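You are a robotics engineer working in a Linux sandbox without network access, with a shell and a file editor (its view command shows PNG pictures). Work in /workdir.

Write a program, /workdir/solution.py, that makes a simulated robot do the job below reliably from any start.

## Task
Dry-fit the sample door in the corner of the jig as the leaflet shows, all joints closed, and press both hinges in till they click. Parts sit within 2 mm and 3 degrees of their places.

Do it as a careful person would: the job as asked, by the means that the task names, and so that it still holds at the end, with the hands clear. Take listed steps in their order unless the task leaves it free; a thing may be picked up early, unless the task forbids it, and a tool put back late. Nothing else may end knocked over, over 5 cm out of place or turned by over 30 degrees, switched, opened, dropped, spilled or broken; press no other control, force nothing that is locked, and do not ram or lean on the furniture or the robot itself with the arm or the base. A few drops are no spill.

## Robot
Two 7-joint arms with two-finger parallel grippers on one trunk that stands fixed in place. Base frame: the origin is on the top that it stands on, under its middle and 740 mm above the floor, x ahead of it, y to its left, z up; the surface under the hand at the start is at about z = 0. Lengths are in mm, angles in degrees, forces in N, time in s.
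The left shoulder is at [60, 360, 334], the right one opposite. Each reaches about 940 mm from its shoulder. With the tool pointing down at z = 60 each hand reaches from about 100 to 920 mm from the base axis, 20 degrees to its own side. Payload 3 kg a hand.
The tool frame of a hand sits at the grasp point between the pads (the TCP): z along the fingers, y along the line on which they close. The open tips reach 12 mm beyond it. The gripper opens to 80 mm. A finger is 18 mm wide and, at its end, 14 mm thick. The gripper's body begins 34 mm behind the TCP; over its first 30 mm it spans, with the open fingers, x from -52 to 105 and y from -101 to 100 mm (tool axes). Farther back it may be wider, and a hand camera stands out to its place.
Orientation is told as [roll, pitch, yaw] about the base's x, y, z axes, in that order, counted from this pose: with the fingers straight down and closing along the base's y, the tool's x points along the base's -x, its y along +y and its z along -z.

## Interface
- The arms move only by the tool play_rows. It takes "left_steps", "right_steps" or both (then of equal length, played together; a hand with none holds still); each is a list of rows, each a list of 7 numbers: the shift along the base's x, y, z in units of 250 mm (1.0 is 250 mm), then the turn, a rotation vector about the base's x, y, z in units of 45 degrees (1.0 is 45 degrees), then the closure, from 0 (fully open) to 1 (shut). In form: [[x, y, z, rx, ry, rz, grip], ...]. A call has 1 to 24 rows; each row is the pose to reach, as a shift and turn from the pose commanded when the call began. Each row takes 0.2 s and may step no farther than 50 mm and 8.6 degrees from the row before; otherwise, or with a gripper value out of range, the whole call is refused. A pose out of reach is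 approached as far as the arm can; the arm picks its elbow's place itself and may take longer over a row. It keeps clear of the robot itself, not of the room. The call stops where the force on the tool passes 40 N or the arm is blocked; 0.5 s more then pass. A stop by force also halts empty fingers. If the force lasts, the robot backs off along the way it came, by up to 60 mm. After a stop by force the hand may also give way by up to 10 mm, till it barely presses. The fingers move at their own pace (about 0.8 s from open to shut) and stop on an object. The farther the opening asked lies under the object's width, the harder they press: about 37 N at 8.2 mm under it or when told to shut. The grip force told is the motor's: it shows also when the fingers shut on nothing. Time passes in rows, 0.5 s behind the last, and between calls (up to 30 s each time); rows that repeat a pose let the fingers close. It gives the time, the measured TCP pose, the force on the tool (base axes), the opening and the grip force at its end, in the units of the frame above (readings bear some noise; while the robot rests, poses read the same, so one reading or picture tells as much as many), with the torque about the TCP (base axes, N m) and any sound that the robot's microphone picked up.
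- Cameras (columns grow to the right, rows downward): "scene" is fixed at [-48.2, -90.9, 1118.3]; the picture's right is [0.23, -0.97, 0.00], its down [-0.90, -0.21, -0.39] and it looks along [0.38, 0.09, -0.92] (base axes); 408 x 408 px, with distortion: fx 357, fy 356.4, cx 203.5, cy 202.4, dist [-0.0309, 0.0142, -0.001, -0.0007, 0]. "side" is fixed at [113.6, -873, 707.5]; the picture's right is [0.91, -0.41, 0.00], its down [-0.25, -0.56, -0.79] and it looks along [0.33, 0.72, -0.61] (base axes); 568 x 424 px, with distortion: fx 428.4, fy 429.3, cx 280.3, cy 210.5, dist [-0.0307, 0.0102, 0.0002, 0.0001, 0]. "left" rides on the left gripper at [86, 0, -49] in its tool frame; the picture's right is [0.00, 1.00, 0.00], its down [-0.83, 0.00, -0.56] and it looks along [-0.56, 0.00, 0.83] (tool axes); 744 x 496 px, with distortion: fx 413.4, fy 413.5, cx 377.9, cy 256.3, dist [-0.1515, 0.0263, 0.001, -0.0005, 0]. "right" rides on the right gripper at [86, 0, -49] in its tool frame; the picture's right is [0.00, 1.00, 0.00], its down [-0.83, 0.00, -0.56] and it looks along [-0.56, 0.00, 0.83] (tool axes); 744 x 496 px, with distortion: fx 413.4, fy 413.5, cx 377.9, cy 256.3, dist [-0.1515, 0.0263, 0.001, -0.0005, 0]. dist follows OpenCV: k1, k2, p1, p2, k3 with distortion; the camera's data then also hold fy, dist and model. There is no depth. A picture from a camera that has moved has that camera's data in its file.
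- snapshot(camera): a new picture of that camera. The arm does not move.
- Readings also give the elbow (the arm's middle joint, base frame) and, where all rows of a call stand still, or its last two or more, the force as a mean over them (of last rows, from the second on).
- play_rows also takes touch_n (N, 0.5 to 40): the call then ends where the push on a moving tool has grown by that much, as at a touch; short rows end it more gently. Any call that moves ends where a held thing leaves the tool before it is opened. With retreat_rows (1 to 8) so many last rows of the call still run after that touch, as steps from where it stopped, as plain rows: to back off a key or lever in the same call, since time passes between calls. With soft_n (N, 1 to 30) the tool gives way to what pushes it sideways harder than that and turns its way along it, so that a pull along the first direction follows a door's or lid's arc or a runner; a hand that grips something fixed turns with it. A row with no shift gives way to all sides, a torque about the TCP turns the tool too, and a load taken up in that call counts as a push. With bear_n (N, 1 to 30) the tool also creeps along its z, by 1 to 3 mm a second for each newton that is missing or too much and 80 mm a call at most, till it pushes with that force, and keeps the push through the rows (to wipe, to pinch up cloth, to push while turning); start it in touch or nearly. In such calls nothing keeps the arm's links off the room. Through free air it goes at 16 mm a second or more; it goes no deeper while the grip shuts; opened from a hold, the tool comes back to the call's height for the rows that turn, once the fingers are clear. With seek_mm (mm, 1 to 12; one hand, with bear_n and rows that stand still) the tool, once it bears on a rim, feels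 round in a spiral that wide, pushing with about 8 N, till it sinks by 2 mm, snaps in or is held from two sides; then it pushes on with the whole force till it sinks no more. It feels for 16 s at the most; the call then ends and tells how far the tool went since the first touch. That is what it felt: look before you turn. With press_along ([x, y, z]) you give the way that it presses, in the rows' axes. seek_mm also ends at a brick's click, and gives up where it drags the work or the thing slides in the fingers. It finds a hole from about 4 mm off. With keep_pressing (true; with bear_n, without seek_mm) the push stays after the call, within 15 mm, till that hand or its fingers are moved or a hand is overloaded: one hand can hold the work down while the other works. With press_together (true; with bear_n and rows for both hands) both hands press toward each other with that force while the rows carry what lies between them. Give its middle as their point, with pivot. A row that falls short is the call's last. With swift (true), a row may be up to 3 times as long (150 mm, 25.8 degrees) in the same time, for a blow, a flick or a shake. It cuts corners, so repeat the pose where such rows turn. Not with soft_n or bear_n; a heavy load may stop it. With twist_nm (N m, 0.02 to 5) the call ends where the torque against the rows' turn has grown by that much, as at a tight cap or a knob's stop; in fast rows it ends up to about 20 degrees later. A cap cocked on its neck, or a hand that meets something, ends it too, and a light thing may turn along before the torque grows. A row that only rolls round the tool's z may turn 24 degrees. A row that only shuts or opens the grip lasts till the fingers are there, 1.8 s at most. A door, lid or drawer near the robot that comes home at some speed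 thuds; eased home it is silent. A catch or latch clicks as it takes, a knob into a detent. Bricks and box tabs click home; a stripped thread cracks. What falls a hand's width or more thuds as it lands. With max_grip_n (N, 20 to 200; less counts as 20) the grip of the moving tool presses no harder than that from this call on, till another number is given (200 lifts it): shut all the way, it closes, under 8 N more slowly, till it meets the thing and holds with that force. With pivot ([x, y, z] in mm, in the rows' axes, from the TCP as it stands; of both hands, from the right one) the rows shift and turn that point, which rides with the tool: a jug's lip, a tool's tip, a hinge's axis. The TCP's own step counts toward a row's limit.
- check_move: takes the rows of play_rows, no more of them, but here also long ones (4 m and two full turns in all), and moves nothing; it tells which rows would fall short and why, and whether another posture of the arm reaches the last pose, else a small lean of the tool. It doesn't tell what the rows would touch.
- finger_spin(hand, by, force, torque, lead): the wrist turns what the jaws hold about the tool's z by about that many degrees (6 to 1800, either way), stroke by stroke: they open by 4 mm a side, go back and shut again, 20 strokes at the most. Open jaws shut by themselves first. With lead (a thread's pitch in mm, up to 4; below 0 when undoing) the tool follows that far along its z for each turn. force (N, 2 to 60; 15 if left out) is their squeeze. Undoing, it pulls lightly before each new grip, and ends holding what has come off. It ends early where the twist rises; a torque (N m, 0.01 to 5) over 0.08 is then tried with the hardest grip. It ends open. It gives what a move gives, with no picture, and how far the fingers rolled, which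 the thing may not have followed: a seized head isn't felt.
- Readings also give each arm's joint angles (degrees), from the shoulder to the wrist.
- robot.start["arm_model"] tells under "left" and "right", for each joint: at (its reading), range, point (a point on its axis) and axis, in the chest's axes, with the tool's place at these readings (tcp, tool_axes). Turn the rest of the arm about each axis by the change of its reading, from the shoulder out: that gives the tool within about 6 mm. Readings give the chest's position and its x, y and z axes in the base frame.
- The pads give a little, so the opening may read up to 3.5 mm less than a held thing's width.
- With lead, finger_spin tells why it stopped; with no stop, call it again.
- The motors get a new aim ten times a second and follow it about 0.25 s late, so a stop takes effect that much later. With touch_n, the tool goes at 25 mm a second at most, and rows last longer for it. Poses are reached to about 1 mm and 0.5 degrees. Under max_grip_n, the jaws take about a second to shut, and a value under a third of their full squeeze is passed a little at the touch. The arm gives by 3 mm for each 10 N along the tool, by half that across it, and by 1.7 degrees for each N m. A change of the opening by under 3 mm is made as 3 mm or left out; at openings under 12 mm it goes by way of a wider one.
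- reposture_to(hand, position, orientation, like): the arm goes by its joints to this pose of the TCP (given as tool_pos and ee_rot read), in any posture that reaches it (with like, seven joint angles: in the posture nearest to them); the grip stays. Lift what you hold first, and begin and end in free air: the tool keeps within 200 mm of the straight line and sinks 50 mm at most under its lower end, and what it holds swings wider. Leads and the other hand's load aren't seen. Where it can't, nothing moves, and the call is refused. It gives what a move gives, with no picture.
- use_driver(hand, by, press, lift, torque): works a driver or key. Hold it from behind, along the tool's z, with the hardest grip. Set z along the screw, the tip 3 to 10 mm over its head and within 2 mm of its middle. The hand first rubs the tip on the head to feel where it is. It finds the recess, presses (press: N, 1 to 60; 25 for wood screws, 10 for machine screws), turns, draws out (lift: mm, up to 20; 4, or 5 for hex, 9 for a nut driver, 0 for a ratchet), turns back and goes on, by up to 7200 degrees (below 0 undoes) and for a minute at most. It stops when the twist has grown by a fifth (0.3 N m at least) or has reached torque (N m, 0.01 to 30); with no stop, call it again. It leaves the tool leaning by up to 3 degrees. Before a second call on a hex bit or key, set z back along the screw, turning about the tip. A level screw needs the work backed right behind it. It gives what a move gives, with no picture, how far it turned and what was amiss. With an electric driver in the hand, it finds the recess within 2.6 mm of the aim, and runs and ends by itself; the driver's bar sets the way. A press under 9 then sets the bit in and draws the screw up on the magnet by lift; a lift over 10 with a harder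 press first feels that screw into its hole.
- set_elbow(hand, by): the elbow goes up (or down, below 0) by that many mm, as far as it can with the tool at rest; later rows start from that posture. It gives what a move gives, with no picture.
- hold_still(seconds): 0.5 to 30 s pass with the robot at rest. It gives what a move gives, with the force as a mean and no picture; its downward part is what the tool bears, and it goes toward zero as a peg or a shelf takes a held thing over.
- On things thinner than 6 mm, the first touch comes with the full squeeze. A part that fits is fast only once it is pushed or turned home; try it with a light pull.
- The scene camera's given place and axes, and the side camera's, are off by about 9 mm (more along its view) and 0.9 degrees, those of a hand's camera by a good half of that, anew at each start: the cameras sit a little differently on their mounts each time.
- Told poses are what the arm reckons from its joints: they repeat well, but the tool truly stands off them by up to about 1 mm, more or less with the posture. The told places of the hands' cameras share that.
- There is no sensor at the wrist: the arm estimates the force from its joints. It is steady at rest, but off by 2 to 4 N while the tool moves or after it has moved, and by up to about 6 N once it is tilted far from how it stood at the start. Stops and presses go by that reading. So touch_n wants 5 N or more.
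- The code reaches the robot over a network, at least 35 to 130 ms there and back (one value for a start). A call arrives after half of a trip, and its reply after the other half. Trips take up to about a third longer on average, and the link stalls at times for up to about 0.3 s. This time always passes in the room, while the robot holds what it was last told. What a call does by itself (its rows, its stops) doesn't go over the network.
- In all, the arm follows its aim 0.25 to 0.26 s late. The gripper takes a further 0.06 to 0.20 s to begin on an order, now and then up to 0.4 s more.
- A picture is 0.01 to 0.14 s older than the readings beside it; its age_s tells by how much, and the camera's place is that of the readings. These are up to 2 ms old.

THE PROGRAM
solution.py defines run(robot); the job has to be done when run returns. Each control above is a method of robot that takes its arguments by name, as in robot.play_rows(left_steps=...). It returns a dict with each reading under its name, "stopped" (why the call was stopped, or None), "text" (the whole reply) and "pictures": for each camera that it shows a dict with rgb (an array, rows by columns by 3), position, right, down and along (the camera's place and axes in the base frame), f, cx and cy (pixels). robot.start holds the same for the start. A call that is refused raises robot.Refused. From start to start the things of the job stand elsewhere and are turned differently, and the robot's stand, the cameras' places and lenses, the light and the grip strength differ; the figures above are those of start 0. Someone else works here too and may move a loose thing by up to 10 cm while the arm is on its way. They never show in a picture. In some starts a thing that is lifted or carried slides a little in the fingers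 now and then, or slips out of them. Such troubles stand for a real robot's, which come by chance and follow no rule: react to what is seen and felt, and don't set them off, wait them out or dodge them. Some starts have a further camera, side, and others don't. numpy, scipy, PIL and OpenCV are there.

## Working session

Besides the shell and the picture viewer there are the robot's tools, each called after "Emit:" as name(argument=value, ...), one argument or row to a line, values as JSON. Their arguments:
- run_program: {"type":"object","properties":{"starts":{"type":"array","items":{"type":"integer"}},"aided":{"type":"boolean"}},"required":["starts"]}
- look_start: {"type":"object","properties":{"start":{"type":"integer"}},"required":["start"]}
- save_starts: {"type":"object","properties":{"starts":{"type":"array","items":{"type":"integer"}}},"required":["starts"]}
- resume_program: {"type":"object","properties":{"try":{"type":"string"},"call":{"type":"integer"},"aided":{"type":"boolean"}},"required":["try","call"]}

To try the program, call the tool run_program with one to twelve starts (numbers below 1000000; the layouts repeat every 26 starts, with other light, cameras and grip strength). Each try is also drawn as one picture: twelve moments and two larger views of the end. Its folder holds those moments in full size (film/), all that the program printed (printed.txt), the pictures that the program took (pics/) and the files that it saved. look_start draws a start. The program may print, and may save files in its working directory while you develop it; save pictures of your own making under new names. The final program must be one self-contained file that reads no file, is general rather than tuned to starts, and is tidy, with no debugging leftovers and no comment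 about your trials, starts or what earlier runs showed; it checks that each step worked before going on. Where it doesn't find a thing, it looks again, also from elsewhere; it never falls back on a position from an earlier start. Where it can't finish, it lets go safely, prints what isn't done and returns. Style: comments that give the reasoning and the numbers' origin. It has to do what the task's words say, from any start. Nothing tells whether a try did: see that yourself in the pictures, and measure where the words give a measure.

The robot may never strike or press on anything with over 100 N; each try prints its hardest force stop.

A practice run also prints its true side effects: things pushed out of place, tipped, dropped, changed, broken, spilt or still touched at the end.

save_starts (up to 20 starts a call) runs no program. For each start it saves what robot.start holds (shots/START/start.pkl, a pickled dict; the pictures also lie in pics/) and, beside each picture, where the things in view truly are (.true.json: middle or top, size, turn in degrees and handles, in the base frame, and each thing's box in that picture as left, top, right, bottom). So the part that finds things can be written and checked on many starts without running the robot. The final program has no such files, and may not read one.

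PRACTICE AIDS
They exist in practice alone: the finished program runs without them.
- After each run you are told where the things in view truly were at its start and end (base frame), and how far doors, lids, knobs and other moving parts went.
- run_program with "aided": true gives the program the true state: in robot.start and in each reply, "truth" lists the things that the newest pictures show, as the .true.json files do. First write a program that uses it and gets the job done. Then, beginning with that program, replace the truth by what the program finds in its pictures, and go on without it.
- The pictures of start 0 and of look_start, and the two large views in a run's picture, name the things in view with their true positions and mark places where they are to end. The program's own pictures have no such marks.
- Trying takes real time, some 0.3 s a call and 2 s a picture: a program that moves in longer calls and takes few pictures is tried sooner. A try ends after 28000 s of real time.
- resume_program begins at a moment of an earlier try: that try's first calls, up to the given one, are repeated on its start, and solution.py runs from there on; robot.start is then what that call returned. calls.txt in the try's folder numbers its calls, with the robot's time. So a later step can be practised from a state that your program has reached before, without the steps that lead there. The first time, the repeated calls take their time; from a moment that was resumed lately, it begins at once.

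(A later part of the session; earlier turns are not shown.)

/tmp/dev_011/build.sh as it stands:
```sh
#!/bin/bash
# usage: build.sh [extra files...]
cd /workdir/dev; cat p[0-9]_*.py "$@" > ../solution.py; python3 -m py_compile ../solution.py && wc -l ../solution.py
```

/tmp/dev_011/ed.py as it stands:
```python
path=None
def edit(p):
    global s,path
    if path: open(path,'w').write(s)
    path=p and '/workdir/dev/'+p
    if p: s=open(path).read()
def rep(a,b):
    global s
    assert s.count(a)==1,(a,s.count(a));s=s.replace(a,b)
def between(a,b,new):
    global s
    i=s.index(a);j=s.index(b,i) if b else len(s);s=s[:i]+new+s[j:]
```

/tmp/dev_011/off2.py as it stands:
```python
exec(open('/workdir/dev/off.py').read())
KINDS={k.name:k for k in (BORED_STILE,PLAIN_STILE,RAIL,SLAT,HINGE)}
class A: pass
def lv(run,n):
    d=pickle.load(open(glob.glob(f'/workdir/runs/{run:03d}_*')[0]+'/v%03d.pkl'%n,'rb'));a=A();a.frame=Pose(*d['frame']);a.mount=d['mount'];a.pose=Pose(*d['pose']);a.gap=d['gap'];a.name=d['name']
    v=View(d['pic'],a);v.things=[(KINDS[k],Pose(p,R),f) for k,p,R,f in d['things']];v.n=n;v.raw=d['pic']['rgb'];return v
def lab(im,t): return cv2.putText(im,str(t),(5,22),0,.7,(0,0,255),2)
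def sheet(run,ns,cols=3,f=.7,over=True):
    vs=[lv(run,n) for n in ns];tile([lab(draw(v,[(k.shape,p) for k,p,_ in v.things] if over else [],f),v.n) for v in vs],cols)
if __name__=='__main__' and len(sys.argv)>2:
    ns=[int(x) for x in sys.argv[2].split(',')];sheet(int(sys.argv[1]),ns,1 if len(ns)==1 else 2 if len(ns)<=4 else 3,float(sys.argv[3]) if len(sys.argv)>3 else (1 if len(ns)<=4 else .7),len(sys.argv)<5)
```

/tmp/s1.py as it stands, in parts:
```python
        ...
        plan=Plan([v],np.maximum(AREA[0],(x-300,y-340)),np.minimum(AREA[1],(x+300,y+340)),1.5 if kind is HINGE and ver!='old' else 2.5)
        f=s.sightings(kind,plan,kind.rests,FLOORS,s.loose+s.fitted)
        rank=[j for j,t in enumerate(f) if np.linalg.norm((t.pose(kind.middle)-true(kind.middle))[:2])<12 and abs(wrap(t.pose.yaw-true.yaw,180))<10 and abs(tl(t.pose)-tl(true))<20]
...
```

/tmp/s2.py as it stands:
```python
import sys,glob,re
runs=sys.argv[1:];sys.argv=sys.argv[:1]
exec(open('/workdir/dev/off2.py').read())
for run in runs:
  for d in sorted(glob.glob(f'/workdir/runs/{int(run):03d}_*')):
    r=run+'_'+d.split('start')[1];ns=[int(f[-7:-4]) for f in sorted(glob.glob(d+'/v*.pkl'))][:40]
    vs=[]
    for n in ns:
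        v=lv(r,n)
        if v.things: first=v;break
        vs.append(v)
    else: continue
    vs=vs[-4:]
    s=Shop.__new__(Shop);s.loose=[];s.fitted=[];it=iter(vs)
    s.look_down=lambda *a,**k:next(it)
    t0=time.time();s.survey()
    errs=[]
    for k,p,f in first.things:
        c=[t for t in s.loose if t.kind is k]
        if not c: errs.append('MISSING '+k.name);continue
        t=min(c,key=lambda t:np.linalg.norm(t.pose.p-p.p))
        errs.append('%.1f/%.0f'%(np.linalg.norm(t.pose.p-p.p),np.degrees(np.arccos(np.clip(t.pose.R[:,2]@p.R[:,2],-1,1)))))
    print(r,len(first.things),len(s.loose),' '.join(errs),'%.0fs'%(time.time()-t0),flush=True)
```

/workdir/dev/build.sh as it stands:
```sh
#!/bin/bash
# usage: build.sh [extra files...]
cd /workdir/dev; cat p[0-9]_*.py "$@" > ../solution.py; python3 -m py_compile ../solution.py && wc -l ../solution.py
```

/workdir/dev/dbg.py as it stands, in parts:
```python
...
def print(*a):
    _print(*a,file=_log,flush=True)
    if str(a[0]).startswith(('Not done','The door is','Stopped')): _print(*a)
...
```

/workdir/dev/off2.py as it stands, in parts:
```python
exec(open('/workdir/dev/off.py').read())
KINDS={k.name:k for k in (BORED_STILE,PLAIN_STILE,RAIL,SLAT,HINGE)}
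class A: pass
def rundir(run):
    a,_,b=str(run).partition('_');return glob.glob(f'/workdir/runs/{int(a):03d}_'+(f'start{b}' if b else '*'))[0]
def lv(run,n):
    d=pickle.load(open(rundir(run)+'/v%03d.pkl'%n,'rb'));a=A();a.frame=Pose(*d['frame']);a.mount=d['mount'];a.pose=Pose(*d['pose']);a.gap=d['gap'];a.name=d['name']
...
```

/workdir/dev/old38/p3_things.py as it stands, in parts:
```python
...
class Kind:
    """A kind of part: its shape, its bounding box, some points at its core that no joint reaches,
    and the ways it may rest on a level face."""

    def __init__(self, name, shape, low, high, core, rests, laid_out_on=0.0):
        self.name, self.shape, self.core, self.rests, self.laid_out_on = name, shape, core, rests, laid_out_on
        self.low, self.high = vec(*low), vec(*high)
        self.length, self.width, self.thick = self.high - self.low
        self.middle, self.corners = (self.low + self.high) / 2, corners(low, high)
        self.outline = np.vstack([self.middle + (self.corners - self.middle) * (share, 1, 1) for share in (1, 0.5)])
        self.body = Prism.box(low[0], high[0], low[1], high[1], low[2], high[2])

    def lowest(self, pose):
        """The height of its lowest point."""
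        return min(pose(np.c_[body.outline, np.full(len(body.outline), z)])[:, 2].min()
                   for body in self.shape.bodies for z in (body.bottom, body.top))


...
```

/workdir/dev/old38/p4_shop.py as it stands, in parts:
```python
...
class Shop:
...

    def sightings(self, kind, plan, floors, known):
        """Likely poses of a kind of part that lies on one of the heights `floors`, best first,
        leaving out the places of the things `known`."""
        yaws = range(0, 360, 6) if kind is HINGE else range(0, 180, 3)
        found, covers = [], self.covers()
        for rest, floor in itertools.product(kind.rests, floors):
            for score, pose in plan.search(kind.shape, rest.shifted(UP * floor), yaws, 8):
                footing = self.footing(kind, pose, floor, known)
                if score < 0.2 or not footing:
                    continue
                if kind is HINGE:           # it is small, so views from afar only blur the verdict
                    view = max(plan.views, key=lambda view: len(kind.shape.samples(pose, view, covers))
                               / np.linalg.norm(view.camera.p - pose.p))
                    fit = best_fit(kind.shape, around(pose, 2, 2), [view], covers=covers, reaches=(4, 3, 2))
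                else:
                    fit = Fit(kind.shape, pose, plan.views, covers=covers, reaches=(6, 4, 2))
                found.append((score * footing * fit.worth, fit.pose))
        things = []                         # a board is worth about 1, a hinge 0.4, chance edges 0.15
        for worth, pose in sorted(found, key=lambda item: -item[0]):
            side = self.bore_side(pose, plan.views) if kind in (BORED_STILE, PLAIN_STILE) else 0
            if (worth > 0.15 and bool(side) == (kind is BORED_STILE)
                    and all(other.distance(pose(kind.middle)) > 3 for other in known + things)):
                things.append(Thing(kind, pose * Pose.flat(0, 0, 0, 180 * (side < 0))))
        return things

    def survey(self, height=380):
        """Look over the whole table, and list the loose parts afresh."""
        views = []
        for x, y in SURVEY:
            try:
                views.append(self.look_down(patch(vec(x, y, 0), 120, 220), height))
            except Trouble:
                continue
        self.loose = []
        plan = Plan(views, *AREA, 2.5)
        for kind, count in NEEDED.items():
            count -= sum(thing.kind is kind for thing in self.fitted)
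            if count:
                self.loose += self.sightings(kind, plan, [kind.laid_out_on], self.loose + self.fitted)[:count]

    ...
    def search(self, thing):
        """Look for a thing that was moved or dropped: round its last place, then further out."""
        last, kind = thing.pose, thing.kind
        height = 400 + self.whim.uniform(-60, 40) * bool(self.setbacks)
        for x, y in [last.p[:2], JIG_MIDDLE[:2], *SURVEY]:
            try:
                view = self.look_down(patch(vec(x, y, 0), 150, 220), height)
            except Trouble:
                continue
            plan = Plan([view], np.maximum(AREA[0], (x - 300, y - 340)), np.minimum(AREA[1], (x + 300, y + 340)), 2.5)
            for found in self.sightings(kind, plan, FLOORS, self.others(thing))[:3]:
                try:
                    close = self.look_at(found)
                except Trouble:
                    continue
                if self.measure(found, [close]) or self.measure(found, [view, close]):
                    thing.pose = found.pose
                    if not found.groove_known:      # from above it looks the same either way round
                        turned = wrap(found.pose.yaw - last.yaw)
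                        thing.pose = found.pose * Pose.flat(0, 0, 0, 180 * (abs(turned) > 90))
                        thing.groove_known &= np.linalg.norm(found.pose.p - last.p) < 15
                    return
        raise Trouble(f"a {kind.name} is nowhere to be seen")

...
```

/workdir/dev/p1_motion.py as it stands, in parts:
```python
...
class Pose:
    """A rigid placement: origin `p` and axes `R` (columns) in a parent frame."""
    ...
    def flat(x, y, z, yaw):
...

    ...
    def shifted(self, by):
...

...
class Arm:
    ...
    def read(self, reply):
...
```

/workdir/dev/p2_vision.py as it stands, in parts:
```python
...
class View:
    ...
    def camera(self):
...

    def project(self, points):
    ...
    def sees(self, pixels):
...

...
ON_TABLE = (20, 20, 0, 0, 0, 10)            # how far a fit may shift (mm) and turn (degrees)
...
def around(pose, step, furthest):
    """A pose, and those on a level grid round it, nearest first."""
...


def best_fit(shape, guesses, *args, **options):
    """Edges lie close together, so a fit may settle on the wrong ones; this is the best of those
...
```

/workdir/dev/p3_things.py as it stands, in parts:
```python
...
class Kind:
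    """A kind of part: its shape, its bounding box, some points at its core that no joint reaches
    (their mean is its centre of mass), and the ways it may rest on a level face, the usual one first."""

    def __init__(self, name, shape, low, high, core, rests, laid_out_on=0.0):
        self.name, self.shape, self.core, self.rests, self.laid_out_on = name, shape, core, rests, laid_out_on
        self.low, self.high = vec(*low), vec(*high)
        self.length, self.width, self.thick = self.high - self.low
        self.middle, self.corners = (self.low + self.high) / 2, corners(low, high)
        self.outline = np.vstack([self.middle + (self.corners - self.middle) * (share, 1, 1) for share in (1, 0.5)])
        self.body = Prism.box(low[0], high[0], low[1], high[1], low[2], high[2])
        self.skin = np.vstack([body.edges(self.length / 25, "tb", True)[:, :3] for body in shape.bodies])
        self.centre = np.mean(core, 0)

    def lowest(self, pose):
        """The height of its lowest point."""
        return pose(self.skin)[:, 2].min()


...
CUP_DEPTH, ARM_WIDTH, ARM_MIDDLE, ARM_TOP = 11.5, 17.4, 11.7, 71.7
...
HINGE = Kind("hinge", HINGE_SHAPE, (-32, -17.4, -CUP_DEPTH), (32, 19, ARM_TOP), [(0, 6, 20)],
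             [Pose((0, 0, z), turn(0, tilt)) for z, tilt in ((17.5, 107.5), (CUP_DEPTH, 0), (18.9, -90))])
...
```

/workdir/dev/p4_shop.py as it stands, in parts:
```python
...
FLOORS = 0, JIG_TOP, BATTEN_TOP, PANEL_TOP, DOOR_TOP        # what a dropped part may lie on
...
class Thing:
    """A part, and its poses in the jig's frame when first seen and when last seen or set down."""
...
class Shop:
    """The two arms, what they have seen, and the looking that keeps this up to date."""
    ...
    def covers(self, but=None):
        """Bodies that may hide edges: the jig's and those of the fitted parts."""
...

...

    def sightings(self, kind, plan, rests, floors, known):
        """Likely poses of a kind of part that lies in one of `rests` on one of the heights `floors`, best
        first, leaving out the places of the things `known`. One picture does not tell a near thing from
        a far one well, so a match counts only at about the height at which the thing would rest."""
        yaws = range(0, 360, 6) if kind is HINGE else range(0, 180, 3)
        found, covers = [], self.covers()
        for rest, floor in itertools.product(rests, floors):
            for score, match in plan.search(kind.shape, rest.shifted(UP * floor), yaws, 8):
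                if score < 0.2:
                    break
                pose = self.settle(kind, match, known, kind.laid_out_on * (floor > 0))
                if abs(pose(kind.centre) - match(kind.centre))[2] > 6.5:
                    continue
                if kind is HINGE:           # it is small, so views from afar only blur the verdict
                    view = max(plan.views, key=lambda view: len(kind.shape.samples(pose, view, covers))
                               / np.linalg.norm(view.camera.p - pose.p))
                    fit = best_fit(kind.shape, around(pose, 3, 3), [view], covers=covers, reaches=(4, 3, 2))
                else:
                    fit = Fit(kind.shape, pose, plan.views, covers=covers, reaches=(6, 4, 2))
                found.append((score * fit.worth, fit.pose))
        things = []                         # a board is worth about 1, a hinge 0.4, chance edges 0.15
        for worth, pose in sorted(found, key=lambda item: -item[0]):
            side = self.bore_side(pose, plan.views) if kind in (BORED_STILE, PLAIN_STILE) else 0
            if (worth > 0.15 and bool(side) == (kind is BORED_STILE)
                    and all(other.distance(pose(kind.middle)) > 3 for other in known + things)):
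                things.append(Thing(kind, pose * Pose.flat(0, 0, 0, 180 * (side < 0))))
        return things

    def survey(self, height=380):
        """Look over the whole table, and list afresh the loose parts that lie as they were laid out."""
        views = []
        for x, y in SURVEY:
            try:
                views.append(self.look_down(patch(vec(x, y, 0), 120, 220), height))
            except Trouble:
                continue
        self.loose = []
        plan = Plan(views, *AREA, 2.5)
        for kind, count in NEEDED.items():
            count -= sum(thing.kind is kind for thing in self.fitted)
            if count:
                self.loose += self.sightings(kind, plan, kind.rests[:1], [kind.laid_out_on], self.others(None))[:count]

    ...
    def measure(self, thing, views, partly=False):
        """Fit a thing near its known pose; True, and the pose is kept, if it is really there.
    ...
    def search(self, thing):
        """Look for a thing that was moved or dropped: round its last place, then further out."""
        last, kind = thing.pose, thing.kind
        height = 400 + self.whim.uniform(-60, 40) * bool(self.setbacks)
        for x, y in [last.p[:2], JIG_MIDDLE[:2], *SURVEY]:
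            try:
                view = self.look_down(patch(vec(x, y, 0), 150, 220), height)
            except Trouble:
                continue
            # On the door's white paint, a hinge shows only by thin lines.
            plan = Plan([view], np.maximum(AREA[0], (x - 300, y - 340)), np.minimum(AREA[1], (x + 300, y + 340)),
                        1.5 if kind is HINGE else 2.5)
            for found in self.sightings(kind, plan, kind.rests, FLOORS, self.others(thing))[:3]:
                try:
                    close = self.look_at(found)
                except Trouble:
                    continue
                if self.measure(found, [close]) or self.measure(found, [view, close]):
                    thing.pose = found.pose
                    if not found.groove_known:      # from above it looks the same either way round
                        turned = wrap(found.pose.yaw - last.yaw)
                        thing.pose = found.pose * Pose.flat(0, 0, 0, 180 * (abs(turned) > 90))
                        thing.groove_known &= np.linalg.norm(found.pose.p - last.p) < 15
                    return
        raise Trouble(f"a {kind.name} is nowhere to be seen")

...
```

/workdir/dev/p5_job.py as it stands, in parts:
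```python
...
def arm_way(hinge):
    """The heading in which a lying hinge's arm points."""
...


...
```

View /tmp/l.png

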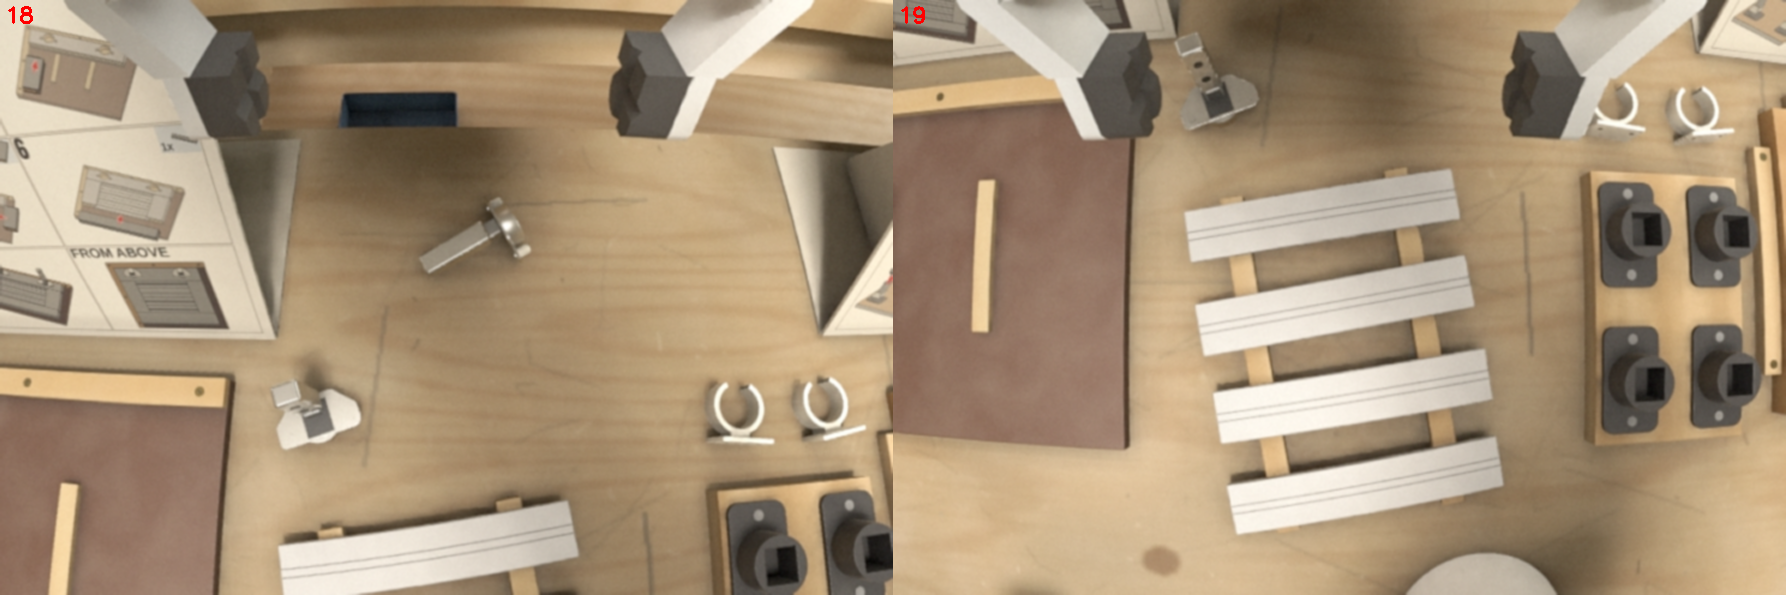

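```bash
cd /workdir && cat > /tmp/e.py <<'EOF'
exec(open('/workdir/dev/ed.py').read())
edit('p4_shop.py')
rep('''    def sightings(self, kind, plan, rests, floors, known):
        """Likely poses of a kind of part that lies in one of `rests` on one of the heights `floors`, best
        first, leaving out the places of the things `known`. One picture does not tell a near thing from
        a far one well, so a match counts only at about the height at which the thing would rest."""
''','''    def sightings(self, kind, plan, floors, known):
        """Likely poses of a kind of part that lies on one of the heights `floors`, best first,
        leaving out the places of the things `known`. One picture does not tell a near thing from a
        far one well, so a match counts only at about the height at which the thing would rest."""
''')
rep("itertools.product(rests, floors)","itertools.product(kind.rests, floors)")
rep('''        """Look over the whole table, and list afresh the loose parts that lie as they were laid out."""''','''        """Look over the whole table, and list the loose parts afresh."""''')
rep("self.sightings(kind, plan, kind.rests[:1], [kind.laid_out_on]","self.sightings(kind, plan, [kind.laid_out_on]")
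rep("self.sightings(kind, plan, kind.rests, FLOORS,","self.sightings(kind, plan, FLOORS,")
rep('''                found.append((score * fit.worth, fit.pose))
''','''                # An upright hinge shows few edges from above, so it matches more easily by chance.
                found.append((score * fit.worth * (0.7 if kind is HINGE and rest.R[2, 2] > 0.9 else 1), fit.pose))
''')
edit('p3_things.py')
rep("and the ways it may rest on a level face, the usual one first.","and the ways it may rest on a level face.")
edit(None)
EOF
python3 /tmp/e.py; sed -i 's/s.sightings(kind,plan,kind.rests,FLOORS/s.sightings(kind,plan,FLOORS/' /tmp/s1.py
OMP_NUM_THREADS=1 python3 /tmp/s3.py 32_151 | cut -c1-260; grep -l "found hinge.* t0.0" runs/0[23]*/log.txt
(OMP_NUM_THREADS=1 timeout 550 python3 /tmp/s2.py 38 30 > /tmp/o38.txt 2>&1 &) ; OMP_NUM_THREADS=1 timeout 550 python3 /tmp/s2.py 32 > /tmp/o32.txt 2>&1; sleep 60; cat /tmp/o38.txt /tmp/o32.txt | cut -c1-14,62-160
```

```text
32_151 [16, 17, 18, 19] [(array([  6., 407.,  12.]), 110, np.float64(1.0)), (array([-150.,  551.,   17.]), 26, np.float64(-0.3))] [(array([  6., 407.,  12.]), 110, np.float64(1.0)), (array([-150.,  551.,   18.]), 26, np.float64(-0.3))]
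   (np.float64(0.566), 0.56, np.float64(1.0), np.float64(1.0), 1, 18, array([  6., 407.,  12.]), 110, array([0., 0., 0.]))
   (np.float64(0.323), 0.41, np.float64(0.79), np.float64(0.79), 0, 18, array([-150.,  551.,   17.]), 26, array([ 0. ,  0. , -0.3]))
   (np.float64(0.165), 0.42, np.float64(0.4), np.float64(0.4), 2, 18, array([-153.,  548.,   19.]), -152, array([0., 0., 0.]))
   (np.float64(0.139), 0.38, np.float64(0.36), np.float64(0.46), 1, 19, array([194., 572.,  16.]), 100, array([0. , 0. , 5.3]))
   (np.float64(0.13), 0.44, np.float64(0.3), np.float64(0.51), 2, 17, array([-1., -7., 41.]), -88, array([ 0.,  0., 22.]))
   (np.float64(0.115), 0.42, np.float64(0.28), np.float64(0.3), 1, 17, array([  35., -104.,   30.]), 7, array([ 0.,  0., 19.]))
runs/032_start151/log.txt
38_152 10 10 00.3/0 0.3/0 4s
38_154 10 10 00.3/0 0.3/0 4s
38_155 10 10 00.4/0 0.4/0 4s
38_156 10 10 01.9/1 0.3/0 4s
38_157 10 10 00.3/0 0.4/0 4s
38_158 10 10 00.3/0 0.3/0 4s
38_159 10 10 00.4/0 0.4/0 4s
38_160 10 10 00.3/0 0.4/0 4s
38_161 10 10 00.3/0 0.3/0 4s
38_162 10 10 00.4/0 0.3/0 4s
38_163 10 10 00.4/0 0.4/0 4s
30_128 10 10 00.3/0 0.3/0 4s
30_129 10 10 00.4/0 0.4/0 4s
30_130 10 10 00.3/0 0.3/0 4s
30_131 10 10 00.3/0 0.4/0 4s
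30_132 10 10 00.3/0 0.3/0 4s
30_133 10 10 00.4/0 0.4/0 4s
30_134 10 10 00.3/0 0.3/0 4s
30_135 10 10 00.3/0 0.3/0 4s
30_136 10 10 00.4/0 0.3/0 4s
30_137 10 10 00.3/0 0.4/0 4s
30_138 10 10 00.3/0 0.4/0 4s
30_139 10 10 00.3/0 0.3/0 4s
32_140 10 10 00.3/0 4.4/18 4s
32_141 10 10 00.3/0 1.3/1 4s
32_142 10 10 00.3/0 0.3/0 4s
32_143 10 10 00.3/0 0.4/0 4s
32_144 10 10 00.3/0 0.3/0 4s
32_145 10 10 00.4/0 0.3/0 4s
32_146 10 10 00.3/0 0.3/0 4s
32_147 10 10 00.4/0 0.5/0 4s
32_148 10 10 00.4/0 0.3/0 4s
32_149 10 10 00.3/0 0.3/0 4s
32_150 10 10 00.3/0 0.3/0 4s
32_151 10 10 00.0/0 0.4/0 4s
```

```bash
cd /workdir && cat > /tmp/s5.py <<'EOF'
import sys,glob,re
runs=sys.argv[1:];sys.argv=sys.argv[:1]
exec(open('/workdir/dev/off2.py').read())
def twin(pose):
    floor=HINGE.lowest(pose);rest=HINGE.rests[2 if pose.R[2,1]>0 else 0]
    new=Pose.flat(0,0,floor,arm_way(pose)-arm_way(rest))*rest
    return new.shifted((pose((0,ARM_MIDDLE,40))-new((0,ARM_MIDDLE,40)))*(1,1,0))
for run in runs:
  for d in sorted(glob.glob(f'/workdir/runs/{int(run):03d}_*')):
    r=run+'_'+d.split('start')[1];ns=[int(f[-7:-4]) for f in sorted(glob.glob(d+'/v*.pkl'))]
    out=[]
    for n in ns[55:]:
        v=lv(r,n)
        if not 185<v.camera.p[2]<205: continue
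        for k,p,f in v.things:
            if k is HINGE and not f and abs(p.R[2,2])<.5 and np.linalg.norm((p.p-v.camera.p)[:2])<110 and v.sees(v.project(p.p)):
                s=Shop.__new__(Shop);s.loose=[];s.fitted=[Thing(a,b) for a,b,c in v.things if c]
                t=Thing(k,p)
                if not s.measure(t,[v]): continue
                f1=best_fit(k.shape,around(t.pose,4,12),[v],ON_TABLE,s.covers())
                u=Thing(k,twin(t.pose));f2=best_fit(k.shape,around(u.pose,4,12),[v],ON_TABLE,s.covers())
                ok=s.measure(u,[v])
                out.append('%d:%s %.2f/%.2f%s'%(n,'b' if p.R[2,1]<0 else '',f1.worth,f2.worth,' ACCEPT' if ok else ''))
    print(r,' | '.join(out[:6]),flush=True)
EOF
(OMP_NUM_THREADS=1 timeout 550 python3 /tmp/s5.py 38 > /tmp/o38.txt 2>&1 &) ; OMP_NUM_THREADS=1 timeout 550 python3 /tmp/s5.py 32 > /tmp/o32.txt 2>&1; sleep 20; cat /tmp/o38.txt /tmp/o32.txt | cut -c1-200
```

```text
38_152 68: 0.85/0.41 | 70: 0.80/0.37 | 76: 0.86/0.38 | 78: 0.89/0.39
38_153 
38_154 88: 0.92/0.42 | 90: 0.88/0.44 | 96: 0.66/0.42 | 98: 0.91/0.45
38_155 85: 0.96/0.38 | 87: 0.94/0.39 | 93: 1.02/0.44 | 95: 0.89/0.37
38_156 85: 0.66/0.40 | 87: 0.85/0.41 | 93: 0.90/0.47 | 95: 0.83/0.49
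38_157 72: 0.79/0.51 | 78: 0.84/0.49 | 80: 0.79/0.40 | 86: 0.90/0.38 | 88: 0.81/0.43
38_158 75: 0.96/0.52 | 77: 0.90/0.48 | 85: 1.09/0.49 | 87: 1.04/0.45
38_159 81: 0.72/0.40 | 83: 0.91/0.40 | 89: 0.82/0.48 | 91: 0.90/0.43
38_160 75: 0.93/0.38 | 82: 0.91/0.61 ACCEPT | 84: 0.88/0.36
38_161 68: 0.79/0.40 | 74: 0.85/0.38 | 76: 0.84/0.41 | 126:b 0.66/0.45 | 129:b 0.95/0.34 | 130:b 0.98/0.48
38_162 75: 0.73/0.42 | 77: 0.88/0.38 | 78: 0.95/0.47 | 89: 0.88/0.37 | 91: 0.85/0.38 | 92: 0.90/0.45
32_140 
32_141 78: 1.02/0.52 | 86: 0.88/0.48 | 89: 0.89/0.42 | 133: 1.04/0.47 | 151: 0.90/0.45 | 152: 0.84/0.43
32_142 202: 1.04/0.53 | 202: 0.73/0.38 | 204: 0.84/0.37 | 287: 0.91/0.44
32_143 73: 0.84/0.47 | 75: 0.83/0.36 | 81: 0.86/0.52 | 83: 0.86/0.43
32_144 71: 0.85/0.50 | 73: 0.82/0.40 | 79: 0.81/0.51 | 81: 0.75/0.45
32_145 81: 0.90/0.37 | 83: 0.80/0.44 ACCEPT | 93: 0.83/0.54 ACCEPT | 95: 0.79/0.39
32_146 69: 0.95/0.45 | 71: 0.89/0.39 | 77: 0.93/0.42 | 79: 0.92/0.38 | 85: 0.92/0.47 | 87: 1.05/0.43
32_147 72: 0.92/0.51 | 74: 0.94/0.41 | 82: 1.03/0.51 | 84: 0.88/0.37
32_148 76: 0.91/0.43 | 78: 0.97/0.51 | 84: 0.78/0.40 | 86: 1.04/0.35
32_149 142: 0.85/0.51 | 144: 0.84/0.51 | 152: 0.82/0.41 | 154: 0.78/0.43
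32_150 80: 1.00/0.54 | 82: 0.90/0.42 | 88: 1.01/0.50 | 90: 1.07/0.45
32_151 70: 0.88/0.30 | 72: 0.83/0.42
```

```bash
cd /workdir && mkdir -p dev/old39 && cp dev/p*.py dev/old39/ && dev/build.sh dbg.py
```

```text
2087 ../solution.py
```

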